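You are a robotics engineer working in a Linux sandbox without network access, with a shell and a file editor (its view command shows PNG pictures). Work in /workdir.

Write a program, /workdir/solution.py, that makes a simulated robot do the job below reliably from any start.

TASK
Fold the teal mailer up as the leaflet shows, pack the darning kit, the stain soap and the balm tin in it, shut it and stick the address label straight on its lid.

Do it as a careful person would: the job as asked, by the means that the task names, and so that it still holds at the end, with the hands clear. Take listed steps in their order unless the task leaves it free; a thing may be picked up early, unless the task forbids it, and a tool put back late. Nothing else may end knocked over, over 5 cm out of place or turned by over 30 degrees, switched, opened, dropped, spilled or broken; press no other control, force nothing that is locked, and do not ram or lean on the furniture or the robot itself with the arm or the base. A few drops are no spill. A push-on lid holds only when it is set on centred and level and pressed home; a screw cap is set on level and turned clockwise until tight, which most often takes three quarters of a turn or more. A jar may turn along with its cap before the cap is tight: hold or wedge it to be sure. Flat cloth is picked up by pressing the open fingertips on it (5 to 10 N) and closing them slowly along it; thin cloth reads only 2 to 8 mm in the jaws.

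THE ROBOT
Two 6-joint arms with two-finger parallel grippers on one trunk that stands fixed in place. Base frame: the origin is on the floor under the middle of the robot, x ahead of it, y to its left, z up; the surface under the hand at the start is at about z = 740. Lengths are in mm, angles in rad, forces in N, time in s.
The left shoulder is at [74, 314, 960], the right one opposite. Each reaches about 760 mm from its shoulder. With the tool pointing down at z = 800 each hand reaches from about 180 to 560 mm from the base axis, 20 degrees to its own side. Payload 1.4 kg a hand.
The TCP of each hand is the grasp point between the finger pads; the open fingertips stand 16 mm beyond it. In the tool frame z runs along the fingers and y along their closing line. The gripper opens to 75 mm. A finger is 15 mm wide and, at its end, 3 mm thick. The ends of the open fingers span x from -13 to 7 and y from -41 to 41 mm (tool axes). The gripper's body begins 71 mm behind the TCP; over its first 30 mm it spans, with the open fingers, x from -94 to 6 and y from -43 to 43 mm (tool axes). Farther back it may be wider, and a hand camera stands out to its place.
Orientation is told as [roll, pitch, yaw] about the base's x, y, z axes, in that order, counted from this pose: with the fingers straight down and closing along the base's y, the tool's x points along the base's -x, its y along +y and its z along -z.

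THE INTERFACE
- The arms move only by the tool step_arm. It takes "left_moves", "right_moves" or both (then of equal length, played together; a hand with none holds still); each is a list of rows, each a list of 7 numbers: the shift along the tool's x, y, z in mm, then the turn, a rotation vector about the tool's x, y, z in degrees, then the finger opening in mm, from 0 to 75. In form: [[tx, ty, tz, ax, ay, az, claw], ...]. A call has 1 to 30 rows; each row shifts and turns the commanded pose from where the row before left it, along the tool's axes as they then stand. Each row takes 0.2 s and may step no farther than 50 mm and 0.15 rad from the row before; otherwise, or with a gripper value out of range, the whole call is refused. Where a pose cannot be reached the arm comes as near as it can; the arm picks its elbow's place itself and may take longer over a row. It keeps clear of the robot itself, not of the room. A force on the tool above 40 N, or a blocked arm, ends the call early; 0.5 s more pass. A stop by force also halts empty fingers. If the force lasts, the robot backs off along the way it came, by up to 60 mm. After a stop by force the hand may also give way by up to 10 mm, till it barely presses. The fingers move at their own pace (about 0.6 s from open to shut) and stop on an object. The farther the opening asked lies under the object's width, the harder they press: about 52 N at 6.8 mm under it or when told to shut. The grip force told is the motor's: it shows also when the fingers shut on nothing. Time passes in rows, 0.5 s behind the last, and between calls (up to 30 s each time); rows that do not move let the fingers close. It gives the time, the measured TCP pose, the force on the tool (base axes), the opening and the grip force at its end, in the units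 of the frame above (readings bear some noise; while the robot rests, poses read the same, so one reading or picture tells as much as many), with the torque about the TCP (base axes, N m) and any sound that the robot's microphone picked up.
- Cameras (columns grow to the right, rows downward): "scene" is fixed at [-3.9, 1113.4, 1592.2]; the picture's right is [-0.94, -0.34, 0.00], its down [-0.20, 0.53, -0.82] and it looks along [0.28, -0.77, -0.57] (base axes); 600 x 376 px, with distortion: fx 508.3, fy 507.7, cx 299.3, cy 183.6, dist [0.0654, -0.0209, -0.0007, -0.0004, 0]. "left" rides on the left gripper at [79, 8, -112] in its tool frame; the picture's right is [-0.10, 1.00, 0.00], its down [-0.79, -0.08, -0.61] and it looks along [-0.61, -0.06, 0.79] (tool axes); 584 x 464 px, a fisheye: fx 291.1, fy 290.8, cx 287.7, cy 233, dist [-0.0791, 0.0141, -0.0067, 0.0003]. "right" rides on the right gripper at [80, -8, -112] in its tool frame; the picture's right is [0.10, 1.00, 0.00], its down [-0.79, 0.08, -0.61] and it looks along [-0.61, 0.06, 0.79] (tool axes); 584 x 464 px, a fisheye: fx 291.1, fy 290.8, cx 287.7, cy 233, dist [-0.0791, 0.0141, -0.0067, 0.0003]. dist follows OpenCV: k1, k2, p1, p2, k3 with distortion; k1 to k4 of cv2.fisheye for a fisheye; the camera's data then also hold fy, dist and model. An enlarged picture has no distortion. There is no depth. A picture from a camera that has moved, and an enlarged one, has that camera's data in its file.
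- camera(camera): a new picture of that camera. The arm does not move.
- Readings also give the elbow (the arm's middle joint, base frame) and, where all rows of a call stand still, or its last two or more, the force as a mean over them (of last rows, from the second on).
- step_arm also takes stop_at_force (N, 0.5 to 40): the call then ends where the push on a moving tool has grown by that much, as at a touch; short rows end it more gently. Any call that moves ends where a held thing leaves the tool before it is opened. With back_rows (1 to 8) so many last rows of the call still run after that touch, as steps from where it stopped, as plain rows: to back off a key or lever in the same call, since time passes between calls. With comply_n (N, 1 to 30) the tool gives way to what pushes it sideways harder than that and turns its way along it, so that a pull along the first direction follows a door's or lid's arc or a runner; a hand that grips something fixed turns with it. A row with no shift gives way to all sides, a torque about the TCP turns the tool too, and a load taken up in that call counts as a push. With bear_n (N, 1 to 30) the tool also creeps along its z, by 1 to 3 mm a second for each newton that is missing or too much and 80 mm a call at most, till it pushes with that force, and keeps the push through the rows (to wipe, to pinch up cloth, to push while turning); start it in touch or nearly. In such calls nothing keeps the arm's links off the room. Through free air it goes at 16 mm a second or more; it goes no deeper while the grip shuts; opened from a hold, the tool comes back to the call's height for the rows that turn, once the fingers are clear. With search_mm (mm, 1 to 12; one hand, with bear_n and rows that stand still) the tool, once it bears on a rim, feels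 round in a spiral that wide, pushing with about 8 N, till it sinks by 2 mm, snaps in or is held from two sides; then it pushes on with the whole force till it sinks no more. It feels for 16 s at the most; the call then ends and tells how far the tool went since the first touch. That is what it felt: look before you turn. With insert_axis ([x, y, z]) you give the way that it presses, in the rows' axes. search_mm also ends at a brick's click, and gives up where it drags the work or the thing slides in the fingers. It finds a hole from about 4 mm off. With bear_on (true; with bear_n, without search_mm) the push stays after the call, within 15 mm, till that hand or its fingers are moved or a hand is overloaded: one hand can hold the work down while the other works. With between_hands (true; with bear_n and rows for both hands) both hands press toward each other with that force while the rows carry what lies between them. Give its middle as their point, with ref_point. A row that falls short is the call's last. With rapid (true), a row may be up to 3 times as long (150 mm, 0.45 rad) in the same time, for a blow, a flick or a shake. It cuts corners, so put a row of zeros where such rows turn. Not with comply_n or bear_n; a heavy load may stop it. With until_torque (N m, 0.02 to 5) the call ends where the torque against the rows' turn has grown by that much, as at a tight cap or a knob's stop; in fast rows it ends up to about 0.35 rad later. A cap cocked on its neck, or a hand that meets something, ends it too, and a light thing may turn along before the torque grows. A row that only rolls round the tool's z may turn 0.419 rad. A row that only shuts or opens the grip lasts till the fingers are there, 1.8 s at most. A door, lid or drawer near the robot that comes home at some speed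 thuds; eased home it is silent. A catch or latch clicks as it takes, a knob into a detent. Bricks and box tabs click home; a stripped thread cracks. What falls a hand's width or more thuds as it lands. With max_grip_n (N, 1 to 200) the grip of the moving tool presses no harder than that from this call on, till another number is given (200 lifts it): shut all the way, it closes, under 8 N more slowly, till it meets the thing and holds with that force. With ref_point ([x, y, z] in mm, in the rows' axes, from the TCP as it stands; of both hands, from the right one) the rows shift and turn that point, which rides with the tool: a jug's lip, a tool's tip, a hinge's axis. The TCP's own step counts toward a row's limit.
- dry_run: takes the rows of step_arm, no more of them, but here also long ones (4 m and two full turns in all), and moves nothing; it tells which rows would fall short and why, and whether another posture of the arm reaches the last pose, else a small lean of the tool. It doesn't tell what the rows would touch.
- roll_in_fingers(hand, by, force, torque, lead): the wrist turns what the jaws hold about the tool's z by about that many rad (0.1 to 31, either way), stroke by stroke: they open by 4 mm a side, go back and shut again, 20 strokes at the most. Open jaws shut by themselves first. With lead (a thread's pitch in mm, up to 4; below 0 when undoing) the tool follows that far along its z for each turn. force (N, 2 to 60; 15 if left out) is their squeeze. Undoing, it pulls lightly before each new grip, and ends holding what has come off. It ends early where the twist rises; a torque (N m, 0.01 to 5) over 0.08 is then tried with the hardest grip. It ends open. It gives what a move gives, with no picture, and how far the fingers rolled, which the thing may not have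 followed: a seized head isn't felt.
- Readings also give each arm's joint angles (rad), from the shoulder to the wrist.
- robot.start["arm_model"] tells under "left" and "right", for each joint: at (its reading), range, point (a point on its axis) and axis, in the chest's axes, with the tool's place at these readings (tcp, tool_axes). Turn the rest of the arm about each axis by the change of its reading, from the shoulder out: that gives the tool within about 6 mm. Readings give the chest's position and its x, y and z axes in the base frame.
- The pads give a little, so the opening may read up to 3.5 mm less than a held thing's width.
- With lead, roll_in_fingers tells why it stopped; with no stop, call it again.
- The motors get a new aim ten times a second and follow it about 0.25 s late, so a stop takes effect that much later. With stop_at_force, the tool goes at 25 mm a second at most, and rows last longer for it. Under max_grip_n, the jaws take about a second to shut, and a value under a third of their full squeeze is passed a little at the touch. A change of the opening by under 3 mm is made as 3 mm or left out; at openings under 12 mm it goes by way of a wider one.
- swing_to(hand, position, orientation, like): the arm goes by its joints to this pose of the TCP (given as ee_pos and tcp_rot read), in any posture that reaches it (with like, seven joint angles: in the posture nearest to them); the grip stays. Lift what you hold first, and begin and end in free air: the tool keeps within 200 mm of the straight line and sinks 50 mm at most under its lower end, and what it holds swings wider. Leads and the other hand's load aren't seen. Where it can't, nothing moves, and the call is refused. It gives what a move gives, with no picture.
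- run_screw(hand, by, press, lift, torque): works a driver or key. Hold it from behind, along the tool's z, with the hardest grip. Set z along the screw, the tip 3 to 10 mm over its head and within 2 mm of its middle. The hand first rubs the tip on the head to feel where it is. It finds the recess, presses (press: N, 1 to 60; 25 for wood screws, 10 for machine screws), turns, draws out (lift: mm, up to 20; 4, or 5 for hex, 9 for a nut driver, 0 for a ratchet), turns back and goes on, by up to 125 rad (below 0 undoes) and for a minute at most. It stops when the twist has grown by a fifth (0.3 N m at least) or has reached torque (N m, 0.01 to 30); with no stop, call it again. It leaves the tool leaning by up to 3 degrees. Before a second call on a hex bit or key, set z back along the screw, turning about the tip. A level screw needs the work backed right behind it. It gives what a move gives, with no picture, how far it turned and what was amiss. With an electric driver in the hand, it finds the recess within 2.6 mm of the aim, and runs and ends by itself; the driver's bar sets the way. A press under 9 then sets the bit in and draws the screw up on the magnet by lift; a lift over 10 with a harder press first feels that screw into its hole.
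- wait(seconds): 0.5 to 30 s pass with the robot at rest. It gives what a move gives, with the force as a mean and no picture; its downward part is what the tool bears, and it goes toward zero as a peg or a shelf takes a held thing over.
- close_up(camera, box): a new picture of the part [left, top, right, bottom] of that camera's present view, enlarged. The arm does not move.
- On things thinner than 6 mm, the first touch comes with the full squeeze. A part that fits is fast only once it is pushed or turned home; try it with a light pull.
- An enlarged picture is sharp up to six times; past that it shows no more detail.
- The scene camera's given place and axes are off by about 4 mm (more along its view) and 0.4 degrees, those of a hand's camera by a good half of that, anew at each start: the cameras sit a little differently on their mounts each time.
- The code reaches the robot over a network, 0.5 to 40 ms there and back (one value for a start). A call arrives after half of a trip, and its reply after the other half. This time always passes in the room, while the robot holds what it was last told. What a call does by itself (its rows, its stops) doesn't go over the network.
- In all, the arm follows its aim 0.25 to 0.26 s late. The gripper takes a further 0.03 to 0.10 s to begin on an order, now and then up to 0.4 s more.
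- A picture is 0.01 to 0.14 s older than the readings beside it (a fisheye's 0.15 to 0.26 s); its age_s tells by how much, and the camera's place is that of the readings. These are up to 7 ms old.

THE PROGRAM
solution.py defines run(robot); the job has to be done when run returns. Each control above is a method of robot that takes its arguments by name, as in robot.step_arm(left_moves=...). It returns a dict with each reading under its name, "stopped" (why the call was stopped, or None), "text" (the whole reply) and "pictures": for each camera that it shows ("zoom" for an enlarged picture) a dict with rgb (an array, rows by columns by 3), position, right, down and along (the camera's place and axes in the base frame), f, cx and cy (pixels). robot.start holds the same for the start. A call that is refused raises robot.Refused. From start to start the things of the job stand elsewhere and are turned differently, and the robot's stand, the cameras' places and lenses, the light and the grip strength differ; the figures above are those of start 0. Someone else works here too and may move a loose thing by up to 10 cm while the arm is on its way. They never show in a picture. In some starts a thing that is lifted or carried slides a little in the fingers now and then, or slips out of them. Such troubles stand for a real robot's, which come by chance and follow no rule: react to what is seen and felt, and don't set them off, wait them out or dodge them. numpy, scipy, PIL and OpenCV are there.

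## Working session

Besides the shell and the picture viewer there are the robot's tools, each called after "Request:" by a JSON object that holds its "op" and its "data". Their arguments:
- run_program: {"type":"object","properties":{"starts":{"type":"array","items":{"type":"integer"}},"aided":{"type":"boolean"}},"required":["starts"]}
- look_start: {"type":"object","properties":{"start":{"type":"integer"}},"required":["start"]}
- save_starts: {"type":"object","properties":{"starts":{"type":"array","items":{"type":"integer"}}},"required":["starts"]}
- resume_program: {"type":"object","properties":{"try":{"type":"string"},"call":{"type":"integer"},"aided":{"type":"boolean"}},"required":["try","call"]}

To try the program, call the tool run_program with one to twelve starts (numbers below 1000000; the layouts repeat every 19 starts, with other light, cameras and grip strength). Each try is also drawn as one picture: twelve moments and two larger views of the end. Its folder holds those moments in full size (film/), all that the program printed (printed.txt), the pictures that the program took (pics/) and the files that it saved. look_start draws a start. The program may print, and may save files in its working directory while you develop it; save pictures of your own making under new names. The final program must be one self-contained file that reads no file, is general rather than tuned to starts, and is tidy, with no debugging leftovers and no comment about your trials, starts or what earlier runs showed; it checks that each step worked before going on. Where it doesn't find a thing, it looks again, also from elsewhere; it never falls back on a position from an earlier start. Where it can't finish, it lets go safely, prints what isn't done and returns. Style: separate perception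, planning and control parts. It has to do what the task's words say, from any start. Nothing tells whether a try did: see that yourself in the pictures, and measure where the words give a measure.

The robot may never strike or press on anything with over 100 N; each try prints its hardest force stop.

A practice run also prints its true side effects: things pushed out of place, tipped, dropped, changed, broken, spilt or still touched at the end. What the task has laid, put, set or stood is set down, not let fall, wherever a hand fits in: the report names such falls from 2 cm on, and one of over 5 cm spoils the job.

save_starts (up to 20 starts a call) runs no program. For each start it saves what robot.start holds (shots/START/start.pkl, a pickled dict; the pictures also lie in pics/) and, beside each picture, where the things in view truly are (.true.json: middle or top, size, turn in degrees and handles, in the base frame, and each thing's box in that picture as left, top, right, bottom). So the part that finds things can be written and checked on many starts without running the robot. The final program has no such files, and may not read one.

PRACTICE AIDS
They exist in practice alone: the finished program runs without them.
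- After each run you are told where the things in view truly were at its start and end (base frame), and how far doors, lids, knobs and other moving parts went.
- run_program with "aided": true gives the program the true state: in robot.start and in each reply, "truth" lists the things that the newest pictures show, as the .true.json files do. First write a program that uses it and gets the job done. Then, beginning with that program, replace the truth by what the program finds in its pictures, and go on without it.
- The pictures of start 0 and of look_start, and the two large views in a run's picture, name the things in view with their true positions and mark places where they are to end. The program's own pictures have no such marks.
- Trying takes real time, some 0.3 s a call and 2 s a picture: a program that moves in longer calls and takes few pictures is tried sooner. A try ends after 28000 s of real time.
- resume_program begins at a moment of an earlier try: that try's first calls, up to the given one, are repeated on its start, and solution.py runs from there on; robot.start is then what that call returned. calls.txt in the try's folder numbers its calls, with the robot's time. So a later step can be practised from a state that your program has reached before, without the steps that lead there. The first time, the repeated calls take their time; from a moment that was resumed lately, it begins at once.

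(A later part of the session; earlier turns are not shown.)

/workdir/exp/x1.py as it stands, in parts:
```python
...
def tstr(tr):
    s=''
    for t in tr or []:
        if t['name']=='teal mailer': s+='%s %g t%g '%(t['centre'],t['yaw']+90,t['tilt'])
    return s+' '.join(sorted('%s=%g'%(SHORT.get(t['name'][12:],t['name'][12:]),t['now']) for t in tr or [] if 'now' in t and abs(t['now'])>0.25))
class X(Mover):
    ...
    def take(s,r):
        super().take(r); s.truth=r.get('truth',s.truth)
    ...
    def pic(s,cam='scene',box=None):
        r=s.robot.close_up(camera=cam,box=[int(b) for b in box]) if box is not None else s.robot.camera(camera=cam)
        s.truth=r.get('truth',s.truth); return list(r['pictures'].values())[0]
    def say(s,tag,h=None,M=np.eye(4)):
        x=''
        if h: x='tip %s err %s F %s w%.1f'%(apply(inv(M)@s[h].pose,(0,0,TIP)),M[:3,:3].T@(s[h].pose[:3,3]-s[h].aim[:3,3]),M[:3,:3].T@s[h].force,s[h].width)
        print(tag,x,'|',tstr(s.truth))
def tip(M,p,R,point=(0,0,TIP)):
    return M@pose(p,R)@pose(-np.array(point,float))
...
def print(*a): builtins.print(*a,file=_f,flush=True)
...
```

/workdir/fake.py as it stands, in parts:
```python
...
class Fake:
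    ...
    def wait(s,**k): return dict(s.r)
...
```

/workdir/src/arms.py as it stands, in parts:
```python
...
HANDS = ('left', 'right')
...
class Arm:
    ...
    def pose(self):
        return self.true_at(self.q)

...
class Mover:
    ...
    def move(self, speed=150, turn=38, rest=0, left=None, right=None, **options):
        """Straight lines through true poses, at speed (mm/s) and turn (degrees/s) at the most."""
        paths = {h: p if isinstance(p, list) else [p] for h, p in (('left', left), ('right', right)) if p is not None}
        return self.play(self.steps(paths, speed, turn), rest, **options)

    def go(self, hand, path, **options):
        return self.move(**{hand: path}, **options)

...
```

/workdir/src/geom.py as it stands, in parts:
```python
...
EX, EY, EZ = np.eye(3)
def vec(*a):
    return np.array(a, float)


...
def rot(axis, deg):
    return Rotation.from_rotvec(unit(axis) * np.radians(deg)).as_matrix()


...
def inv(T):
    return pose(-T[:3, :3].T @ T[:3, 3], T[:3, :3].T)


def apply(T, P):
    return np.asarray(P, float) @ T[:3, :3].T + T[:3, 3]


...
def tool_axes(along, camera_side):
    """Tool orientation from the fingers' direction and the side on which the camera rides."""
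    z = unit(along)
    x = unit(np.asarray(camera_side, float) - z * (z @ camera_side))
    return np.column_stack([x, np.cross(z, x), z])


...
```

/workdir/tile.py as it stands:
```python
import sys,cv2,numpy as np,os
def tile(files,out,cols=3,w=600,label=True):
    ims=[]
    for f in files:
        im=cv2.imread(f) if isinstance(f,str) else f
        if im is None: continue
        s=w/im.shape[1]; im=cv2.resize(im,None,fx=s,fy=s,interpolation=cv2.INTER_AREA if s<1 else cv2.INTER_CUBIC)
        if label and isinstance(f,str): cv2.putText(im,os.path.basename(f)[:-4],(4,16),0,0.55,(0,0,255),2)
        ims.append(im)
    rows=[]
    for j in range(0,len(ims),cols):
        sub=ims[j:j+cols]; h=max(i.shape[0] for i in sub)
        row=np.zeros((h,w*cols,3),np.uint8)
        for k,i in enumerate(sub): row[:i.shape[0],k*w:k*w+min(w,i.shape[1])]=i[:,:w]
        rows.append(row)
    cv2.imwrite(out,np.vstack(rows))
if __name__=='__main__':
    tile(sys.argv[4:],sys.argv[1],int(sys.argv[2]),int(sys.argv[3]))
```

```bash
cd /workdir && cat src/arms.py exp/x1.py exp/off.py last.sh solution.py
```

```text
import numpy as np
from geom import *

HANDS = ('left', 'right')
TIP = 16.0


class Trouble(Exception):
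    """A step did not work out."""


class Arm:
    """One arm: its readings, its commanded pose, and the calibration between read and true poses.

    The calibration holds six joint offsets (degrees), the shift and turn of the arm's foot and
    the shift and turn of the camera on its mount (mm, degrees).
    """
    SAG = np.radians([0, 0.08, 0.12, 0.3, 0, 0])

    def __init__(self, name, start):
        self.name = name
        self.chain = Chain(start['arm_model'][name], np.array(start['chest position']))
        self.calibration = np.zeros(18)
        self.update(start)
        self.command, self.command_q = self.read, self.q
        self.opening = self.width
        self.trim = np.zeros(3)

    def update(self, reply):
        n = self.name
        self.read = pose(reply[n + '_ee_pos'], from_rpy(reply[n + '_tcp_rot']))
        self.q = self.chain.ik(self.read, np.array(reply[n + '_joint angles'])[Chain.USED], 4)[0]
        self.width = reply[n + '_gripper_width']
        self.force = np.array(reply.get(n + '_mean force', reply[n + '_wrist_force']), float)

    def sag(self, q):
        T, P, A = self.chain.frames(q)
        weights = [(12, (P[1] + P[2]) / 2), (10, (P[2] + P[3]) / 2), (4.5, (P[3] + P[4]) / 2),
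                   (4, P[5]), (7, apply(T, (-40, 0, -100)))]
        torque = np.zeros(6)
        for j in (1, 2, 3):
            for w, c in weights[j - 1:]:
                torque[j] += w * (A[j][1] * (c - P[j])[0] - A[j][0] * (c - P[j])[1]) / 1000
        return self.SAG * torque

    def foot(self, c):
        p = self.chain.point[0]
        R = exp_rot(np.radians(c[9:12]))
        return pose(p - R @ p + c[6:9], R)

    def true_at(self, q, calibration=None, sag=None):
        c = self.calibration if calibration is None else calibration
        return self.foot(c) @ self.chain.fk(q + np.radians(c[:6]) + (self.sag(q) if sag is None else sag))

    def joints_for(self, T, seed):
        """Motor angles that put the tool truly at T, and what is left of the error."""
        c = self.calibration
        offset = np.radians(c[:6])
        q, error = self.chain.ik(inv(self.foot(c)) @ T, seed + offset)
        return q - offset - self.sag(q), error

    @property
    def pose(self):
        return self.true_at(self.q)

    @property
    def aim(self):
        return shifted(self.true_at(self.command_q), -self.trim)

    def set_command(self, T):
        self.command, self.command_q = T, self.chain.ik(T, self.q)[0]


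class Mover:
    """Moves the hands along true poses in the base frame."""

    def __init__(self, robot, start):
        self.robot = robot
        self.arms = {h: Arm(h, start) for h in HANDS}
        self.reply = start

    def __getitem__(self, hand):
        return self.arms[hand]

    def take(self, reply):
        self.reply = reply
        for arm in self.arms.values():
            arm.update(reply)

    def steps(self, paths, speed, turn):
        """Motor angles, row by row, through the waypoints (the same number for each hand)."""
        rows = {h: [] for h in paths}
        at = {h: self[h].aim for h in paths}
        q = {h: self[h].command_q for h in paths}
        for k in range(len(next(iter(paths.values())))):
            gaps = np.array([gap(at[h], paths[h][k]) for h in paths]).max(0)
            n = max(1, int(np.ceil(max(gaps[0] / speed, gaps[1] / turn) * 5 - 0.01)))
            for h in paths:
                for i in range(n):
                    T = shifted(blend(at[h], paths[h][k], (i + 1) / n), self[h].trim)
                    q[h], error = self[h].joints_for(T, q[h])
                    if error > 1 or self[h].chain.margin(q[h]) < 0:
                        raise Trouble(f'the {h} hand cannot reach {np.round(T[:3, 3])} {np.round(q[h], 2)}')
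                    rows[h].append(q[h])
                at[h] = paths[h][k]
        return rows

    def play(self, joints, rest=0, **options):
        """Sends rows of motor angles; tells whether all of them ran."""
        joints = {h: list(qs) + [qs[-1] if len(qs) else self[h].command_q] * rest for h, qs in joints.items()}
        for k in range(0, len(next(iter(joints.values()))), 30):
            poses = {h: [self[h].command] + [self[h].chain.fk(q) for q in qs[k:k + 30]] for h, qs in joints.items()}
            moves = {}
            for h, P in poses.items():
                steps = [inv(A) @ B for A, B in zip(P, P[1:])]
                moves[h + '_moves'] = [[*np.round(D[:3, 3], 4).tolist(),
                                        *np.round(np.degrees(rotvec(D[:3, :3])), 4).tolist(),
                                        float(self[h].opening)] for D in steps]
            self.take(self.robot.step_arm(**moves, **options))
            if self.reply['stopped'] or 'out of reach' in self.reply['text']:
                print('   STOP', self.reply['stopped'], [l for l in self.reply['text'].split('\n') if 'out of reach' in l])
                for h, P in poses.items():
                    self[h].set_command(nearest_on_path(P, self[h].read))
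                return False
            for h, P in poses.items():
                self[h].command, self[h].command_q = P[-1], joints[h][k:k + 30][-1]
        return True

    def move(self, speed=150, turn=38, rest=0, left=None, right=None, **options):
        """Straight lines through true poses, at speed (mm/s) and turn (degrees/s) at the most."""
        paths = {h: p if isinstance(p, list) else [p] for h, p in (('left', left), ('right', right)) if p is not None}
        return self.play(self.steps(paths, speed, turn), rest, **options)

    def go(self, hand, path, **options):
        return self.move(**{hand: path}, **options)

    def swing(self, rest=0, **targets):
        """Joint-space move to motor angles."""
        n = 1
        for h, q in targets.items():
            q0 = self[h].command_q
            P = [self[h].chain.fk(q0 + (q - q0) * s) for s in np.linspace(0, 1, 11)]
            d, a = np.array([gap(A, B) for A, B in zip(P, P[1:])]).max(0) * 10
            n = max(n, int(max(d / 42, a / 7.8)) + 1)
        return self.play({h: [self[h].command_q + (q - self[h].command_q) * (i + 1) / n for i in range(n)]
                          for h, q in targets.items()}, rest)

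    def grip(self, hand, opening, rest=4, **options):
        self[hand].opening = opening
        return self.play({hand: []}, rest, **options)

    def settle(self, hand, tolerance=0.8, tries=3):
        """Trims the command until the hand, in free air, rests at its aim."""
        arm = self[hand]
        aim = arm.aim
        for _ in range(tries):
            error = aim[:3, 3] - arm.pose[:3, 3]
            if np.linalg.norm(error) < tolerance:
                break
            arm.trim = np.clip(arm.trim + error, -12, 12)
            self.go(hand, aim, rest=1)


def nearest_on_path(poses, T):
    best = None
    for A, B in zip(poses, poses[1:]):
        for s in np.linspace(0, 1, 9):
            P = blend(A, B, s)
            d, a = gap(P, T)
            if best is None or d * d + a * a < best[0]:
                best = d * d + a * a, P
    return best[1]
import sys,pickle,numpy as np
sys.path.insert(0,'/workdir/src')
from arms import *
np.set_printoptions(precision=1,suppress=True,linewidth=200)
SHORT={'front wall':'F','back wall':'B','lid':'L','left outer wall':'lo','left wall top':'lt','left inner wall':'li','right outer wall':'ro','right wall top':'rt','right inner wall':'ri','left front ear':'lfe','right front ear':'rfe','left back ear':'lbe','right back ear':'rbe','left lid wing':'lw','right lid wing':'rw'}
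def tstr(tr):
    s=''
    for t in tr or []:
        if t['name']=='teal mailer': s+='%s %g t%g '%(t['centre'],t['yaw']+90,t['tilt'])
    return s+' '.join(sorted('%s=%g'%(SHORT.get(t['name'][12:],t['name'][12:]),t['now']) for t in tr or [] if 'now' in t and abs(t['now'])>0.25))
class X(Mover):
    def __init__(s,robot,n=9):
        st=dict(pickle.load(open(f'/workdir/shots/{n}/start.pkl','rb')))
        super().__init__(robot,st); s.truth=None
        C=pickle.load(open('/workdir/exp/calib.pkl','rb'))
        for h in HANDS: s[h].calibration=C[n][h]
        s.take(robot.start); s.log=[]
    def take(s,r):
        super().take(r); s.truth=r.get('truth',s.truth)
    def M(s):
        t=[t for t in s.truth if t['name']=='teal mailer'][0]
        return pose((*t['centre'][:2],740),rot(EZ,t['yaw']+90))
    def pic(s,cam='scene',box=None):
        r=s.robot.close_up(camera=cam,box=[int(b) for b in box]) if box is not None else s.robot.camera(camera=cam)
        s.truth=r.get('truth',s.truth); return list(r['pictures'].values())[0]
    def say(s,tag,h=None,M=np.eye(4)):
        x=''
        if h: x='tip %s err %s F %s w%.1f'%(apply(inv(M)@s[h].pose,(0,0,TIP)),M[:3,:3].T@(s[h].pose[:3,3]-s[h].aim[:3,3]),M[:3,:3].T@s[h].force,s[h].width)
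        print(tag,x,'|',tstr(s.truth))
def tip(M,p,R,point=(0,0,TIP)):
    return M@pose(p,R)@pose(-np.array(point,float))
import builtins
_f=open('log.txt','w')
def print(*a): builtins.print(*a,file=_f,flush=True)
import arms; arms.print=print
import sys,pickle,numpy as np
sys.path.insert(0,'/workdir/src')
from geom import *
np.set_printoptions(precision=2,suppress=True,linewidth=200)
st=pickle.load(open('/workdir/shots/9/start.pkl','rb'))
CH={h:Chain(st['arm_model'][h],np.array(st['chest position'])) for h in ('left','right')}
def solve(h,T):
    ch=CH[h]; base=ch.point[0]; d=T[:3,3]-T[:3,2]*170-base; a=np.arctan2(d[1],d[0])*ch.axis[0][2]
    best=None
    for q6 in (0,-1.6,1.6):
      for q4 in (0.8,-0.5):
        q,e=ch.ik(T,[a,0.5,1.8,q4,1.57,q6])
        q[5]=(q[5]+np.pi)%(2*np.pi)-np.pi
        if e<1 and (best is None or ch.margin(q)>ch.margin(best)): best=q
      if best is not None and ch.margin(best)>0: break
    return best,(ch.margin(best) if best is not None else -9)
#!/bin/bash
# last.sh [cols width] : log and tiled pictures of the newest run
cd /workdir; d=$(ls -d runs/* | tail -1); echo $d; cut -c1-220 $d/log.txt; python3 tile.py v/b.png ${1:-3} ${2:-500} $(ls $d/pics/*.png | grep -v /000_)
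import sys; sys.path.insert(0,'/workdir/exp')
from x1 import *
def run(robot):
    x=X(robot); M=x.M(); BOX=[180,150,440,376]
    RR=tool_axes((0.3,.2,-1),(-1,0,0)); RL=tool_axes((0.3,-.2,-1),(-1,0,0))
    x['left'].opening=0; x['right'].opening=0
    def both(M,z,X=84,Y=170,**k): x.move(right=tip(M,(X,-Y,z),RR),left=tip(M,(X,Y,z),RL),**k)
    both(M,90);both(M,15,rest=1);both(M,-3,rest=1,speed=40);both(M,-3,70,163,speed=40)
    G=pose((385,0,740)); both(G,-3,68,162,speed=60,turn=15,rest=2); x.say('drag','left',G);x.say('drag','right',G)
    both(G,40,80,170)
    M=x.M()
    RL=tool_axes((0,-.8,-1),(0,1,0))
    RR=tool_axes((.4,0,-1),(0,-1,0))
    x.move(left=tip(M,(30,60,40),RL),right=tip(M,(-100,-90,60),RR))
    x.move(left=tip(M,(30,60,15),RL),right=tip(M,(-155,-60,30),RR))
    x.move(left=tip(M,(30,60,-15),RL),right=tip(M,(-150,-60,-30),RR),speed=60,rest=1)
    x.say('hold','left',M); x.pic('scene',BOX)
    def arc(a,r=40): return tip(M,(-64-r*np.cos(np.radians(a))-4*np.sin(np.radians(a)),-60,r*np.sin(np.radians(a))-4*np.cos(np.radians(a))),RR)
    x.go('right',tip(M,(-118,-60,-25),RR),speed=50,rest=1); x.say('in','right',M)
    x.go('right',tip(M,(-105,-60,8),RR),speed=50,rest=1); x.say('up','right',M)
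    for a in (30,45,60,90,110,130,150):
        x.go('right',[arc(b) for b in range(30,a+1,15)]+[arc(a)],rest=2,speed=80); x.say(a,'right',M)
        if a in(90,150): x.pic('scene',BOX)
        x.go('right',[arc(b) for b in range(a,19,-15)]+[tip(M,(-112,-60,-3),RR)],rest=2,speed=80); x.say('  rel','right',M)
    x.pic('scene',BOX)
    x.take(robot.wait(seconds=10)); x.say('10s')
    x.take(robot.wait(seconds=30)); x.say('30s')
```

View /workdir/start0/pics/000_scene.png

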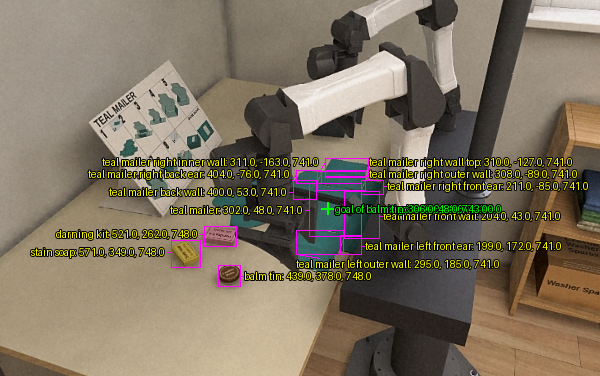

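```bash
cd /workdir && ls v pics runs exp; cat runs/012_start9/log.txt | cut -c1-200; cat exp/mkcal.py; cat fake.py
```

```text
exp:
__pycache__
cal.pkl
calib.pkl
calposes.pkl
mkcal.py
off.py
x0.py
x1.py

pics:

runs:
002_start9
003_start9
004_start9
005_start9
006_start9
007_start6
007_start9
008_start9
009_start9
010_start9
011_start9
012_start9

v:
a.png
b.png
scenes0.png
scenes1.png
drag tip [ 80.8 166.1   2. ] err [12.   4.1  4.7] F [3.4 0.1 1. ] w0.0 | [392.0, 9.0, 742.0] -1 t0 
drag tip [  79.1 -155.2    0.8] err [10.6  6.6  3.6] F [2.  1.  0.6] w0.0 | [392.0, 9.0, 742.0] -1 t0 
   STOP None ["right hand out of reach, approached as far as the arm can: row 3 (row 3: the arm would meet the robot's body; short by 15.0 mm and 0.0 rad)"]
   STOP None ["right hand out of reach, approached as far as the arm can: row 1 (row 1: the arm would meet the robot's body; short by 10.0 mm and 0.0 rad)"]
hold tip [30.9 60.8 11.4] err [0.5 0.9 0.3] F [ 1.5  0.  -0.1] w0.0 | [387.0, 7.0, 742.0] 0 t0 
in tip [-125.9  -63.6  -20. ] err [-7.7 -3.4  5.1] F [-4.  -0.7  7. ] w0.0 | [385.0, 8.0, 747.0] 0 t3 B=1.7 F=-29.7
up tip [-109.6  -59.8    3.4] err [-4.3  0.2 -4.4] F [-0.7  0.4 -0.8] w0.0 | [389.0, 9.0, 744.0] 0 t1 B=0.4 F=-11.1
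30 tip [-103.4  -59.2   11.4] err [-2.6  0.7 -5.1] F [ 0.1  0.3 -1.2] w0.0 | [389.0, 9.0, 744.0] 0 t1 B=0.4 F=-11.1
  rel tip [-109.8  -57.8   -3.1] err [ 2.2  2.1 -0.1] F [0.6 0.3 2.6] w0.0 | [389.0, 9.0, 744.0] 0 t1 B=0.4 F=-12.1
45 tip [-96.7 -59.9  21.1] err [-1.6  0.1 -4.3] F [-0.6 -0.1 -1.4] w0.0 | [389.0, 9.0, 744.0] 0 t1 B=0.4 F=-11.2
  rel tip [-111.2  -59.4   -2.7] err [0.8 0.6 0.3] F [ 0.9 -0.1  1.2] w0.0 | [389.0, 9.0, 744.0] 0 t1 B=0.4 F=-11.3
60 tip [-88.8 -60.4  27. ] err [-1.3 -0.3 -5.7] F [-0.5 -0.2 -0.8] w0.0 | [389.0, 9.0, 744.0] 0 t1 B=0.4 F=-11.3
  rel tip [-110.3  -57.9   -2.6] err [1.7 2.  0.4] F [ 0.3 -0.3  2. ] w0.0 | [389.0, 9.0, 744.0] 0 t1 B=0.4 F=-11.6
90 tip [-67.9 -60.4  37.9] err [ 0.  -0.4 -2.1] F [-1.1 -1.1  0. ] w0.0 | [389.0, 9.0, 744.0] 0 t1 B=0.4 F=-11.2
  rel tip [-111.   -59.5   -2.5] err [1.  0.4 0.5] F [ 0.2 -0.2  1.4] w0.0 | [389.0, 9.0, 744.0] 0 t1 B=0.4 F=-11.2
110 tip [-52.9 -59.6  37.3] err [ 1.1  0.5 -1.6] F [-1.8 -1.6  0.5] w0.0 | [389.0, 9.0, 744.0] 0 t1 B=0.4 F=-11.2
  rel tip [-110.3  -59.3   -2.8] err [1.6 0.7 0.2] F [ 0.7 -0.7  1.7] w0.0 | [389.0, 9.0, 744.0] 0 t1 B=0.4 F=-11.8
130 tip [-43.4 -61.9  31.5] err [-2.  -1.7 -1.7] F [-1.3 -1.4  0.3] w0.0 | [389.0, 9.0, 744.0] 0 t1 B=0.4 F=-11.2
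  rel tip [-110.5  -58.7   -2.5] err [1.5 1.2 0.5] F [ 0.3 -0.5  1.9] w0.0 | [389.0, 9.0, 744.0] 0 t1 B=0.4 F=-11.3
150 tip [-32.8 -61.3  22.3] err [-1.4 -1.1 -1.1] F [-1.8 -1.7  0.8] w0.0 | [389.0, 9.0, 744.0] 0 t1 B=0.4 F=-11.3
  rel tip [-110.6  -59.8   -2.6] err [1.4 0.1 0.4] F [ 0.4 -0.1  1.7] w0.0 | [389.0, 9.0, 744.0] 0 t1 B=0.4 F=-11.3
10s  | [389.0, 9.0, 744.0] 0 t1 B=0.4 F=-11.3
30s  | [389.0, 9.0, 744.0] 0 t1 B=0.4 F=-11.3
import sys,pickle; sys.path.insert(0,'src')
from arms import *
from scipy.optimize import least_squares
np.set_printoptions(precision=2,suppress=True,linewidth=220)
out,_=pickle.load(open('exp/cal.pkl','rb')); C={}
for name,O in out.items():
  n=int(name.split("start")[1]); st=pickle.load(open(f'shots/{n}/start.pkl','rb')); C[n]={}
  for h in HANDS:
    a=Arm(h,st); D=[]
    for o in O:
        if o['h']==h and o['good']: a.update(o['read']); D.append((a.q,a.sag(a.q),inv(a.read)@o['cam_read'],o['cam']))
    def res(x,full=True):
        r=[]
        for q,s,m,c in D:
            T=a.true_at(q,x,s)@m@pose(x[12:15],exp_rot(np.radians(x[15:18]))); P=apply(c,(0,0,250))
            r.append(np.r_[P-apply(T,(0,0,250)),np.degrees(rotvec(c[:3,:3]@T[:3,:3].T))*4])
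        return np.r_[np.ravel(r),x/np.r_[1,1,1,5,2,2,15,15,15,.5,.5,.5,3,3,8,.3,.3,.3]] if full else np.array(r)
    s=least_squares(res,np.zeros(18)); print(n,h,np.sqrt((res(s.x,False)**2).mean(0)),s.x); C[n][h]=s.x
pickle.dump(C,open('exp/calib.pkl','wb'))
"""offline kinematic check of solution.py (no physics)"""
import sys,pickle,json,runpy,os,numpy as np
sys.path.insert(0,'/workdir/src')
from geom import *
class Fake:
    def __init__(s,n):
        s.start=pickle.load(open(f'/workdir/shots/{n}/start.pkl','rb')); st=s.start
        st['truth']=json.load(open(f'/workdir/shots/{n}/pics/000_scene.true.json'))['things']
        s.ch={h:Chain(st['arm_model'][h],np.array(st['chest position'])) for h in('left','right')}
        s.r=dict(st); s.T={h:pose(st[h+'_ee_pos'],from_rpy(st[h+'_tcp_rot'])) for h in s.ch}; s.q={h:np.array(st[h+'_joint angles'])[Chain.USED] for h in s.ch}; s.n=0; s.t=0
    def step_arm(s,left_moves=None,right_moves=None,**k):
        s.n+=1; s.t+=.5+.2*len(left_moves or right_moves)
        for h,rows in(('left',left_moves),('right',right_moves)):
            for r in rows or []:
                assert np.linalg.norm(r[:3])<=50 and np.linalg.norm(r[3:6])<=8.59,r
                s.T[h]=s.T[h]@pose(r[:3],exp_rot(np.radians(r[3:6]))); s.q[h]=s.ch[h].ik(s.T[h],s.q[h])[0]; s.r[h+'_gripper_width']=r[6]
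            s.r[h+'_ee_pos']=s.T[h][:3,3]; s.r[h+'_tcp_rot']=to_rpy(s.T[h][:3,:3]); s.r[h+'_joint angles']=np.insert(s.q[h],2,0)
        s.r['time_s']=s.t
        return dict(s.r)
    def wait(s,**k): return dict(s.r)
    def camera(s,camera,**k): s.n+=1; return {'pictures':{camera:s.start['pictures'][camera]}}
    close_up=camera
os.makedirs('/tmp/fake',exist_ok=True); os.chdir('/tmp/fake')
f=Fake(int(sys.argv[1]) if len(sys.argv)>1 else 9)
try: runpy.run_path('/workdir/solution.py')['run'](f); print('ok',f.n,'calls',round(f.t),'s')
except Exception as e:
    import traceback; tb=[t for t in traceback.extract_tb(e.__traceback__) if 'arms.py' not in t.filename][1:]
    print('FAIL',repr(e),[(os.path.basename(t.filename),t.lineno) for t in tb])
```

```bash
cd /workdir && cat > solution.py <<'EOF'
import sys; sys.path.insert(0,'/workdir/exp')
from x1 import *
def run(robot):
    x=X(robot); M=x.M(); BOX=[180,150,440,376]
    RR=tool_axes((0.3,.2,-1),(-1,0,0)); RL=tool_axes((0.3,-.2,-1),(-1,0,0))
    x['left'].opening=0; x['right'].opening=0
    def both(M,z,X=84,Y=170,**k): x.move(right=tip(M,(X,-Y,z),RR),left=tip(M,(X,Y,z),RL),**k)
    both(M,90);both(M,15,rest=1);both(M,-3,rest=1,speed=40);both(M,-3,70,163,speed=40)
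    G=pose((385,0,740)); both(G,-3,68,162,speed=60,turn=15,rest=2); x.say('drag','left',G)
    both(G,40,80,170)
    M=x.M()
    # left: two finger walk
    x['left'].opening=63
    R0=tool_axes((0,0,-1),(0,-1,0))
    RH=tool_axes((0,.7,-1),(-1,0,0))
    # finger A: the one at X=-33
    yA=33*np.sign((R0.T@vec(-1,0,0))[1]); A=(7,yA,16); B=(7,-yA,16)
    def sayf(tag):
        T=inv(M)@x['left'].pose; print(tag,'A',apply(T,A),'B',apply(T,B),'F',x['left'].force,'|',tstr(x.truth))
    Ry=rot(EZ,5)@R0
    x.move(left=tip(M,(-33,256,40),Ry,A),right=tip(M,(0,-50,40),RH))
    x.move(left=tip(M,(-33,256,12),Ry,A),right=tip(M,(0,-50,15),RH),rest=1)
    x.move(left=tip(M,(-33,256,-4),Ry,A),right=tip(M,(0,-50,-15),RH),rest=1,speed=50); sayf('down'); x.say('hold','right',M)
    x.go('left',tip(M,(-33,230,-2),Ry,A),speed=40,rest=1); sayf('in'); x.pic('scene',BOX)
    Rr=rot(EZ,5)@rot(EY,13)@R0
    x.go('left',tip(M,(-33,230,19),Rr,A),speed=40,rest=1); sayf('roll'); x.pic('left')
    Rr=rot(EZ,-4)@rot(EY,13)@R0
    x.go('left',tip(M,(-33,235,19),Rr,A),speed=40,rest=1); sayf('yaw')
    Rp=rot(EX,-35)@Rr
    x.go('left',tip(M,(-33,237,25),Rp,A),speed=40,rest=1); sayf('pitch'); x.pic('scene',BOX)
    Rp=rot(EX,-40)@R0
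    def arc(a,r=115): return tip(M,(0,103+r*np.cos(np.radians(a))+4*np.sin(np.radians(a)),r*np.sin(np.radians(a))-4*np.cos(np.radians(a))),Rp,(7,0,16))
    x.go('left',arc(15),speed=40,rest=1); sayf('arc15')
    for a,back in ((35,8),(60,15),(90,35),(120,55)):
        x.go('left',[arc(b) for b in range(15 if a==35 else last,a+1,5)],rest=2,speed=100); sayf(a); last=back
        x.pic('scene',BOX)
        x.go('left',[arc(b) for b in range(a,back-1,-5)]+[arc(back)],rest=2,speed=100); sayf('  rel')
    x.pic('scene',BOX)
    x.take(robot.wait(seconds=10)); x.say('10s')
    x.take(robot.wait(seconds=30)); x.say('30s')
EOF
python3 fake.py
```

```text
FAIL Trouble('the left hand cannot reach [498. 271. 768.] [-0.1  1.4  0.4  1.7  1.4  1.1]') [('solution.py', 30)]
```

```bash
cd /workdir && python3 - <<'EOF'
s=open('solution.py').read()
s=s.replace("    M=x.M()\n    # left","    M=G if FAKE else x.M()\n    # left")
s=s.replace("vec(-1,0,0))[1])","vec(1,0,0))[1])").replace("(-33,","(33,").replace("rot(EZ,5)","rot(EZ,-5)").replace("rot(EZ,-4)","rot(EZ,4)").replace("rot(EY,13)","rot(EY,-13)")
open('solution.py','w').write(s)
EOF
echo "import os; FAKE=os.getcwd()=='/tmp/fake'" >> exp/x1.py; python3 fake.py
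```

```text
ok 30 calls 48 s
```

Request:
{"op": "run_program", "data": {"starts": [9], "aided": true}}

```text
start 9: the program ran to its end; ended at 89 s after 32 calls; force stops 1, the hardest at 40 N; side effects: care parcel is still touched; picture: runs/013_start9/film.png
truly, at the start (base frame, mm): teal mailer middle [436.0, 37.0, 741.0], turned -104.0 degrees; darning kit middle [434.0, 381.0, 748.0], turned -53.0 degrees; teal mailer inside top [440.0, 36.0, 743.0], turned -104.0 degrees; stain soap middle [655.0, 276.0, 748.0], turned -172.0 degrees; balm tin middle [629.0, 367.0, 748.0], turned 85.0 degrees; address label middle [432.0, -355.0, 815.0], turned -90.0 degrees; teal mailer left front ear middle [373.0, 185.0, 741.0], turned to -0.0 degrees (shut 90.0, open 0.0); label feeder middle [470.0, -354.0, 777.0], turned -90.0 degrees; teal mailer left wall top middle [478.0, 207.0, 741.0], turned to 0.0 degrees (shut 90.0, open 0.0); teal mailer left inner wall middle [486.0, 243.0, 741.0], turned to 0.0 degrees (shut 90.0, open 0.0); teal mailer left outer wall middle [469.0, 171.0, 741.0], turned to 0.0 degrees (shut 90.0, open 0.0); teal mailer front wall middle [341.0, 60.0, 741.0], turned to 0.0 degrees (shut 90.0, open 0.0); teal mailer right inner wall middle [385.0, -168.0, 741.0], turned to 0.0 degrees (shut 90.0, open 0.0); teal mailer left back ear middle [560.0, 139.0, 741.0], turned to 0.0 degrees (shut 90.0, open 0.0); teal mailer right wall top middle [394.0, -133.0, 741.0], turned to 0.0 degrees (shut 90.0, open 0.0); teal mailer right front ear middle [311.0, -65.0, 741.0], turned to -0.0 degrees (shut 90.0, open 0.0)
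truly, at the end (base frame, mm): teal mailer middle [394.0, -28.0, 742.0], turned -91.0 degrees; darning kit middle [436.0, 380.0, 748.0], turned -54.0 degrees; teal mailer inside top [398.0, -28.0, 743.0], turned -91.0 degrees; stain soap middle [655.0, 276.0, 748.0], turned -172.0 degrees; balm tin middle [629.0, 367.0, 748.0], turned 85.0 degrees; address label middle [432.0, -355.0, 815.0], turned -90.0 degrees; teal mailer left inner wall middle [396.0, 172.0, 791.0], turned to 1.2 degrees (shut 90.0, open 0.0); teal mailer left wall top middle [396.0, 140.0, 773.0], turned to 1.1 degrees (shut 90.0, open 0.0); teal mailer front wall middle [296.0, -27.0, 742.0], turned to 0.0 degrees (shut 90.0, open 0.0); teal mailer back wall middle [492.0, -29.0, 742.0], turned to -0.0 degrees (shut 90.0, open 0.0); teal mailer right outer wall middle [393.0, -165.0, 742.0], turned to 0.4 degrees (shut 90.0, open 0.0); teal mailer left outer wall middle [396.0, 106.0, 757.0], turned to 26.5 degrees (shut 90.0, open 0.0); teal mailer right front ear middle [296.0, -155.0, 742.0], turned to 0.5 degrees (shut 90.0, open 0.0); teal mailer right back ear middle [489.0, -157.0, 742.0], turned to 0.5 degrees (shut 90.0, open 0.0); teal mailer right wall top middle [392.0, -202.0, 742.0], turned to 0.0 degrees (shut 90.0, open 0.0); teal mailer left front ear middle [299.0, 102.0, 742.0], turned to 0.0 degrees (shut 90.0, open 0.0)
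truly, parts that move: teal mailer left front ear turns from 90 (shut) to 0 (open) degrees: -0 at the start, -0 to -0 on the way, 0 at the end; teal mailer left wall top turns from 90 (shut) to 0 (open) degrees: 0 at the start, 0 to 13 on the way, 1.1 at the end; teal mailer left inner wall turns from 90 (shut) to 0 (open) degrees: 0 at the start, 0 to 12.2 on the way, 1.2 at the end; teal mailer left outer wall turns from 90 (shut) to 0 (open) degrees: 0 at the start, 0 to 60.2 on the way, 26.5 at the end; teal mailer front wall turns from 90 (shut) to 0 (open) degrees: 0 at the start, 0 to 0 on the way, 0 at the end; teal mailer right inner wall turns from 90 (shut) to 0 (open) degrees: 0 at the start, 0 to 0 on the way, 0 at the end; teal mailer left back ear turns from 90 (shut) to 0 (open) degrees: 0 at the start, 0 to 0 on the way, 0 at the end; teal mailer right wall top turns from 90 (shut) to 0 (open) degrees: 0 at the start, 0 to 0 on the way, 0 at the end
```

```bash
cd /workdir && ./last.sh 4 400
```

```text
runs/013_start9
drag tip [ 81.4 165.8   1.9] err [12.6  3.8  4.6] F [3.  0.7 1.1] w0.0 | [392.0, 9.0, 742.0] -1 t0 
down A [ 34.7 255.7   0.3] B [-31.  261.7  -0.2] F [1.1 0.1 2.4] | [389.0, 12.0, 741.0] -1 t0 
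hold tip [  2.5 -46.5   2. ] err [ 2.5  3.2 16.7] F [-1.2 -2.3  6.1] w0.0 | [389.0, 12.0, 741.0] -1 t0 
in A [ 35.4 248.1   0.3] B [-30.4 253.3   0.1] F [0.3 5.6 4. ] | [389.0, 12.0, 741.0] -1 t0 
roll A [ 33.2 242.5  16.2] B [-30.9 247.9   1.9] F [ 2.6  1.5 -1.9] | [389.0, 11.0, 741.0] -1 t0 li=0.5 lo=0.7 lt=0.7
yaw A [ 33.1 252.3  15.8] B [-31.1 247.9   0.9] F [0.9 3.5 0.2] | [389.0, 11.0, 741.0] -1 t0 li=0.5 lo=0.3 lt=0.7
pitch A [ 36.3 255.3  20.4] B [-27.5 242.6   9.1] F [-1.9  3.6  1. ] | [390.0, 7.0, 741.0] -1 t0 li=1 lo=2.5 lt=1.2
arc15 A [ 39.5 236.5  19.4] B [-26.4 235.6  17.7] F [-1.2  5.1  2. ] | [391.0, 4.0, 742.0] -1 t0 li=4 lo=4 lt=4.3
35 A [ 36.8 209.4  57.4] B [-29.2 208.6  56.4] F [ 2.   3.2 -1.2] | [392.0, 0.0, 741.0] -1 t0 li=12.2 lo=15.5 lt=13
   STOP stopped in row 7 (left hand): the force on the tool passed its limit at 40 N (the readings are from after the stop); the commanded pose is now the measured one []
  rel A [ 35.5 222.   25.6] B [-30.5 221.4  25. ] F [0.4 0.6 0.4] | [391.0, 0.0, 742.0] -1 t0 li=5.9 lo=8.6 lt=6.3
60 A [ 36.  175.   90.4] B [-30.  174.5  89.8] F [ 1.9  2.  -1.3] | [393.0, -9.0, 742.0] -1 t0 li=8.7 lo=36.1 lt=9.5 rbe=0.3 rfe=0.3 ro=0.3
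  rel A [ 33.6 220.2  29. ] B [-32.4 219.6  28.7] F [-1.4 -0.8  1. ] | [392.0, -8.0, 742.0] -1 t0 li=1.3 lo=14.6 lt=1.3 rbe=0.5 rfe=0.5 ro=0.5
90 A [ 35.3 114.3 110.9] B [-30.7 113.7 110.3] F [ 2.1  1.5 -0.7] | [394.0, -28.0, 742.0] -1 t0 li=6.8 lo=60.2 lt=7.6 rbe=0.5 rfe=0.5 ro=0.4
  rel A [ 34.1 202.7  65.2] B [-31.9 202.3  64.7] F [-1.8 -1.   0.7] | [394.0, -28.0, 742.0] -1 t0 li=1.2 lo=26.5 lt=1.1 rbe=0.5 rfe=0.5 ro=0.4
120 A [ 36.2  53.  102.5] B [-29.8  52.9 101.4] F [0.4 0.4 0.8] | [394.0, -28.0, 742.0] -1 t0 li=1.2 lo=26.5 lt=1.1 rbe=0.5 rfe=0.5 ro=0.4
  rel A [ 34.8 175.7  94.2] B [-31.2 175.2  93.3] F [-2.2 -1.1  0.4] | [394.0, -28.0, 742.0] -1 t0 li=1.2 lo=26.5 lt=1.1 rbe=0.5 rfe=0.5 ro=0.4
10s  | [394.0, -28.0, 742.0] -1 t0 li=1.2 lo=26.5 lt=1.1 rbe=0.5 rfe=0.5 ro=0.4
30s  | [394.0, -28.0, 742.0] -1 t0 li=1.2 lo=26.5 lt=1.1 rbe=0.5 rfe=0.5 ro=0.4
```

View /workdir/v/b.png

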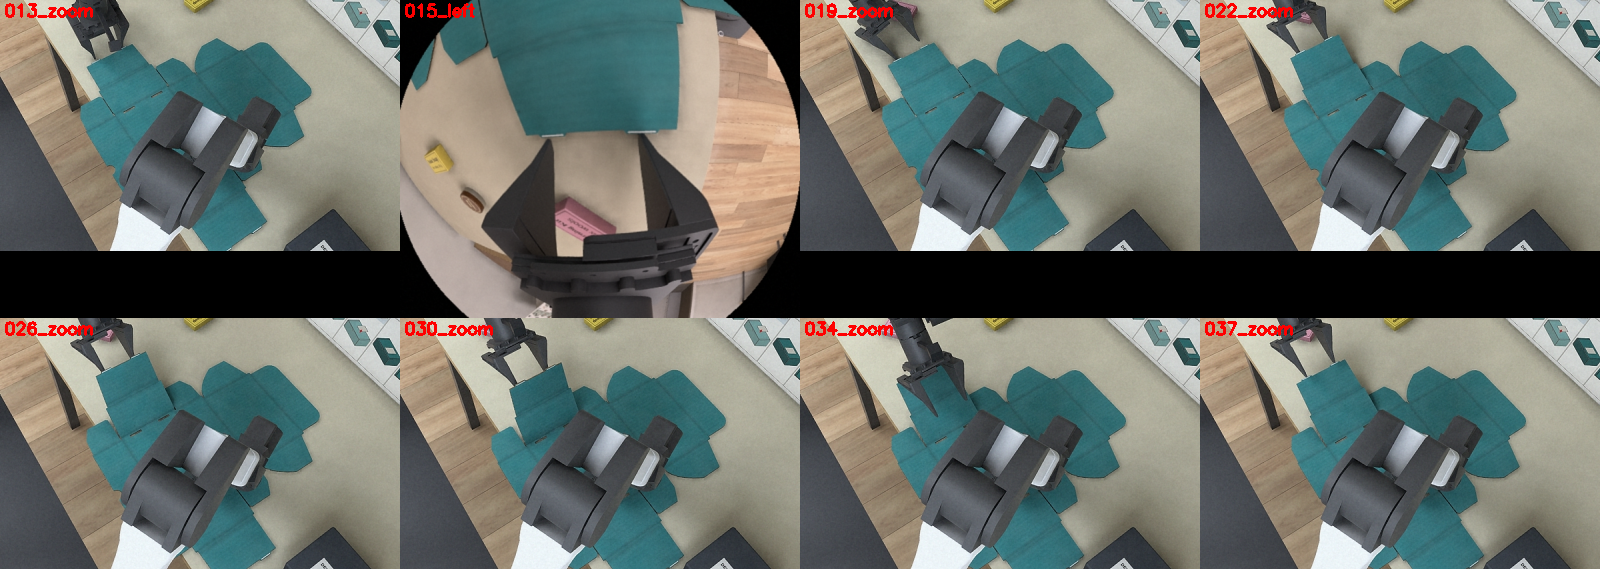

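```bash
cd /workdir
python3 - <<'EOF'
s=open('exp/x1.py').read()
s=s.replace("""        s.take(robot.start); s.log=[]
""","""        s.take(robot.start); s.log=[]
        k=s.key()
        if robot.start['time_s']>0:
            for h,v in pickle.load(open(k,'rb')).items(): s[h].command,s[h].command_q,s[h].opening,s[h].trim=v
    def key(s):
        r=s.reply; return '/tmp/states/%.1f_%.0f_%.0f'%(r['time_s'],sum(r['left_ee_pos']),sum(r['right_ee_pos']))
    def play(s,*a,**k):
        ok=super().play(*a,**k); os.makedirs('/tmp/states',exist_ok=True)
        pickle.dump({h:(s[h].command,s[h].command_q,s[h].opening,s[h].trim) for h in HANDS},open(s.key(),'wb')); return ok
""")
open('exp/x1.py','w').write(s)
s=open('solution.py').read()
i=s.index("    for a,back in")
s=s[:i]+'''    x.go('left',[arc(b) for b in range(15,61,5)],rest=2,speed=100); sayf(60)
    x.go('left',tip(M,(0,260,100),Rp,(7,0,16)),rest=2); sayf('off')
    x['left'].opening=0
    RL=tool_axes((0,-1,-.75),(-1,0,0))
    x.go('right',tip(x.M(),(0,-60,20),RH)); x.go('right',tip(x.M(),(0,-70,-28),RH),speed=60)
    x.go('left',tip(x.M(),(0,250,60),RL))
    def arc(a,r=95,R=RL): return tip(x.M(),(0,103+r*np.cos(np.radians(a))+4*np.sin(np.radians(a)),r*np.sin(np.radians(a))-4*np.cos(np.radians(a))),R)
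    x.go('left',tip(x.M(),(0,225,35),RL),rest=1); x.say('under','left',x.M())
    last=25
    for a,w,back in ((70,0,28),(70,15,28),(70,0,28),(70,0,28),(100,0,40),(100,15,40),(130,0,50)):
        r=100
        x.go('left',[arc(b,r) for b in range(last,a+1,5)],rest=1,speed=100); x.say(a,'left',x.M()); last=back
        if w: x.take(robot.wait(seconds=w)); x.say('held')
        else: x.pic('scene',BOX)
        x.go('left',[arc(b,r+(10 if b<45 else 0)) for b in range(a,back-1,-5)]+[arc(back,r+15)],rest=2,speed=100); x.say('  rel','left',x.M())
    x.pic('scene',BOX)
'''
open('solution.py','w').write(s)
EOF
cat >> exp/x1.py <<'EOF'
if FAKE: X.M=lambda s: pose((385,0,740))
EOF
python3 fake.py
```

```text
ok 43 calls 76 s
```

Request:
{"op": "run_program", "data": {"starts": [9], "aided": true}}

```text
start 9: the program ran to its end; ended at 110 s after 45 calls; force stops 0; side effects: care parcel is still touched; picture: runs/014_start9/film.png
truly, at the start (base frame, mm): teal mailer middle [436.0, 37.0, 741.0], turned -104.0 degrees; darning kit middle [434.0, 381.0, 748.0], turned -53.0 degrees; teal mailer inside top [440.0, 36.0, 743.0], turned -104.0 degrees; stain soap middle [655.0, 276.0, 748.0], turned -172.0 degrees; balm tin middle [629.0, 367.0, 748.0], turned 85.0 degrees; address label middle [432.0, -355.0, 815.0], turned -90.0 degrees; teal mailer left front ear middle [373.0, 185.0, 741.0], turned to -0.0 degrees (shut 90.0, open 0.0); label feeder middle [470.0, -354.0, 777.0], turned -90.0 degrees; teal mailer left wall top middle [478.0, 207.0, 741.0], turned to 0.0 degrees (shut 90.0, open 0.0); teal mailer left inner wall middle [486.0, 243.0, 741.0], turned to 0.0 degrees (shut 90.0, open 0.0); teal mailer left outer wall middle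 [469.0, 171.0, 741.0], turned to 0.0 degrees (shut 90.0, open 0.0); teal mailer front wall middle [341.0, 60.0, 741.0], turned to 0.0 degrees (shut 90.0, open 0.0); teal mailer right inner wall middle [385.0, -168.0, 741.0], turned to 0.0 degrees (shut 90.0, open 0.0); teal mailer left back ear middle [560.0, 139.0, 741.0], turned to 0.0 degrees (shut 90.0, open 0.0); teal mailer right wall top middle [394.0, -133.0, 741.0], turned to 0.0 degrees (shut 90.0, open 0.0); teal mailer right front ear middle [311.0, -65.0, 741.0], turned to -0.0 degrees (shut 90.0, open 0.0)
truly, at the end (base frame, mm): teal mailer middle [391.0, -1.0, 741.0], turned -90.0 degrees; darning kit middle [438.0, 378.0, 748.0], turned -54.0 degrees; teal mailer inside top [395.0, -1.0, 743.0], turned -90.0 degrees; stain soap middle [655.0, 276.0, 748.0], turned -172.0 degrees; balm tin middle [629.0, 367.0, 748.0], turned 85.0 degrees; address label middle [432.0, -355.0, 815.0], turned -90.0 degrees; teal mailer left inner wall middle [392.0, 208.0, 767.0], turned to 0.3 degrees (shut 90.0, open 0.0); teal mailer right outer wall middle [390.0, -139.0, 741.0], turned to 0.0 degrees (shut 90.0, open 0.0); teal mailer left wall top middle [391.0, 172.0, 758.0], turned to 0.1 degrees (shut 90.0, open 0.0); teal mailer left outer wall middle [391.0, 136.0, 749.0], turned to 13.3 degrees (shut 90.0, open 0.0); teal mailer right wall top middle [390.0, -176.0, 742.0], turned to 0.0 degrees (shut 90.0, open 0.0); teal mailer right front ear middle [293.0, -129.0, 742.0], turned to 0.0 degrees (shut 90.0, open 0.0); teal mailer right back ear middle [487.0, -130.0, 742.0], turned to 0.0 degrees (shut 90.0, open 0.0); teal mailer front wall middle [293.0, -1.0, 742.0], turned to 0.0 degrees (shut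 90.0, open 0.0); teal mailer back wall middle [489.0, -2.0, 741.0], turned to 0.0 degrees (shut 90.0, open 0.0); teal mailer right inner wall middle [390.0, -213.0, 742.0], turned to -0.0 degrees (shut 90.0, open 0.0)
truly, parts that move: teal mailer left front ear turns from 90 (shut) to 0 (open) degrees: -0 at the start, -0 to -0 on the way, 0 at the end; teal mailer left wall top turns from 90 (shut) to 0 (open) degrees: 0 at the start, 0 to 8.4 on the way, 0.1 at the end; teal mailer left inner wall turns from 90 (shut) to 0 (open) degrees: 0 at the start, 0 to 7.5 on the way, 0.3 at the end; teal mailer left outer wall turns from 90 (shut) to 0 (open) degrees: 0 at the start, 0 to 42.7 on the way, 13.3 at the end; teal mailer front wall turns from 90 (shut) to 0 (open) degrees: 0 at the start, 0 to 0 on the way, 0 at the end; teal mailer right inner wall turns from 90 (shut) to 0 (open) degrees: 0 at the start, 0 to 0 on the way, -0 at the end; teal mailer left back ear turns from 90 (shut) to 0 (open) degrees: 0 at the start, 0 to 0 on the way, 0 at the end; teal mailer right wall top turns from 90 (shut) to 0 (open) degrees: 0 at the start, 0 to 0 on the way, 0 at the end
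```

```bash
cd /workdir && ./last.sh 5 320
```

```text
runs/014_start9
drag tip [ 79.5 165.7   2.1] err [10.7  3.7  4.8] F [3.8 0.5 0.6] w0.0 | [391.0, 8.0, 742.0] 0 t0 
down A [ 34.5 255.7   0.1] B [-31.2 261.7  -0.2] F [-0.4 -0.5  2.9] | [388.0, 11.0, 741.0] 0 t0 
hold tip [  2.4 -46.5   2.1] err [ 2.4  3.  16.8] F [-1.7 -1.7  6.5] w0.0 | [388.0, 11.0, 741.0] 0 t0 
in A [ 34.8 246.4   0.2] B [-31.  251.7   0.1] F [1.  4.3 4.3] | [388.0, 10.0, 741.0] 0 t0 
roll A [ 33.2 241.5  15. ] B [-31.1 246.8   0.8] F [ 1.7  2.7 -0.2] | [388.0, 10.0, 741.0] 0 t0 li=0.7 lo=0.5 lt=0.8
yaw A [ 33.3 251.1  15.4] B [-31.  247.    0.8] F [-0.3  3.6  0.2] | [388.0, 10.0, 741.0] 0 t0 li=0.7 lo=0.4 lt=0.8
pitch A [ 36.3 253.6  20. ] B [-27.6 241.1   8.9] F [-1.2  3.5  2.1] | [389.0, 6.0, 741.0] -1 t0 li=1.1 lo=2.6 lt=1.3
arc15 A [ 38.2 234.5  19.8] B [-27.8 233.7  17.8] F [-1.5  5.   1.8] | [390.0, 3.0, 742.0] -1 t0 li=4.1 lo=4.2 lt=4.4
60 A [ 32.7 169.9  92. ] B [-33.3 170.1  92. ] F [ 1.8  1.9 -1.4] | [390.0, -2.0, 741.0] 0 t0 li=7.5 lo=42.7 lt=8.4
off A [ 31.7 260.9  99.8] B [-34.3 260.8  99.4] F [-2.2 -1.3  0.2] | [390.0, -2.0, 741.0] 0 t0 li=0.5 lo=14.4
under tip [  1.  227.8  36.4] err [0.8 2.8 1.5] F [-0.1  0.5  1.5] w0.0 | [390.0, -2.0, 741.0] 0 t0 li=0.4 lo=13.4
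70 tip [ -0.2 142.4  90. ] err [-0.3  1.5 -2.6] F [ 1.6  0.6 -0.3] w0.0 | [390.0, -2.0, 741.0] 0 t0 li=0.3 lo=13.3
  rel tip [ -0.5 205.8  52.9] err [-0.8 -0.7  2.4] F [-2.4 -1.6  0.8] w0.0 | [390.0, -2.0, 741.0] 0 t0 li=0.3 lo=13.3
70 tip [ -0.6 147.   89.7] err [-0.7  2.9 -1.6] F [-0.9 -0.3 -0.2] w0.0 | [390.0, -2.0, 741.0] 0 t0 li=0.3 lo=13.3
held  | [390.0, -1.0, 741.0] 0 t0 li=0.3 lo=13.3
  rel tip [  0.2 205.8  51.9] err [-0.1 -0.6  1.4] F [-2.7 -1.6  0.7] w0.0 | [390.0, -1.0, 741.0] 0 t0 li=0.3 lo=13.3
70 tip [ -0.6 145.1  89.1] err [-0.7  0.9 -2.2] F [ 2.3  0.6 -0.6] w0.0 | [390.0, -1.0, 741.0] 0 t0 li=0.3 lo=13.3
  rel tip [  0.1 206.4  52.8] err [-0.1  0.   2.3] F [-1.9 -0.8  0.8] w0.0 | [390.0, -1.0, 741.0] 0 t0 li=0.3 lo=13.3
70 tip [ -1.1 146.4  89.7] err [-1.1  2.2 -1.5] F [0.6 0.6 0.4] w0.0 | [390.0, -1.0, 741.0] 0 t0 li=0.3 lo=13.3
  rel tip [  0.3 205.8  52.8] err [ 0.2 -0.6  2.3] F [-1.5 -1.1  0.6] w0.0 | [390.0, -1.0, 741.0] 0 t0 li=0.3 lo=13.3
100 tip [ 0.1 95.5 99.9] err [0.  2.6 0.2] F [2.7 1.1 0. ] w0.0 | [390.0, -1.0, 741.0] 0 t0 li=0.3 lo=13.3
  rel tip [ -0.4 194.1  73. ] err [-0.6  0.4  2.1] F [-1.8 -1.1  0.2] w0.0 | [390.0, -1.0, 741.0] 0 t0 li=0.3 lo=13.3
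100 tip [ -0.2  91.8 100. ] err [-0.2  2.3  0.7] F [ 1.9  0.3 -0.9] w0.0 | [390.0, -1.0, 741.0] 0 t0 li=0.3 lo=13.3
held  | [391.0, -1.0, 741.0] 0 t0 li=0.3 lo=13.3
  rel tip [ -0.3 194.   72.1] err [-0.4  0.4  1.2] F [-1.7 -1.1  0.2] w0.0 | [391.0, -1.0, 741.0] 0 t0 li=0.3 lo=13.3
130 tip [ 1.  43.8 83.2] err [0.9 2.1 4. ] F [-1.8 -0.2 -0.5] w0.0 | [391.0, -1.0, 741.0] 0 t0 lo=13.3
  rel tip [ -2.1 180.6  83.4] err [-2.1  0.5 -2.1] F [-0.6 -0.7 -1.4] w0.0 | [391.0, -1.0, 741.0] 0 t0 li=0.3 lo=13.3
```

```bash
cd /workdir && sed -n 15,26p runs/014_start9/calls.txt | cut -c1-150; cat > solution.py <<'EOF'
import sys; sys.path.insert(0,'/workdir/exp')
from x1 import *
def run(robot):
    x=X(robot); M=x.M(); BOX=[180,150,440,376]
    RL=tool_axes((0,-1,-.75),(-1,0,0))
    x.go('left',tip(x.M(),(0,260,60),RL))
    x.go('left',tip(x.M(),(0,260,12),RL))
    def arc(a,r=95,R=RL): return tip(x.M(),(0,103+r*np.cos(np.radians(a))+4*np.sin(np.radians(a)),r*np.sin(np.radians(a))-4*np.cos(np.radians(a))),R)
    x.go('left',tip(x.M(),(0,222,12),RL),rest=1); x.say('under','left',x.M())
    last=15
    for a,w,back in ((70,0,20),(70,15,20),(70,0,20),(70,0,20),(100,0,30),(100,15,30),(130,0,40)):
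        r=100
        x.go('left',[arc(b,r+(10 if b<35 else 0)) for b in range(last,a+1,5)],rest=1,speed=100); x.say(a,'left',x.M()); last=back
        if w: x.take(robot.wait(seconds=w)); x.say('held')
        else: x.pic('scene',BOX)
        x.go('left',[arc(b,r+(10 if b<45 else 0)) for b in range(a,back-1,-5)]+[arc(back,r+25)],rest=2,speed=100); x.say('  rel','left',x.M())
        x.take(robot.wait(seconds=3)); x.say('     3s')
    x.pic('scene',BOX)
EOF
```

```text
15 20.6 s step_arm
16 20.6 s close_up
17 21.7 s step_arm
18 24.7 s step_arm
19 26.4 s step_arm
20 27.3 s step_arm
21 28.8 s step_arm
22 31.7 s step_arm
23 32.9 s step_arm
24 35.8 s step_arm
25 35.8 s close_up
26 38.7 s step_arm
```

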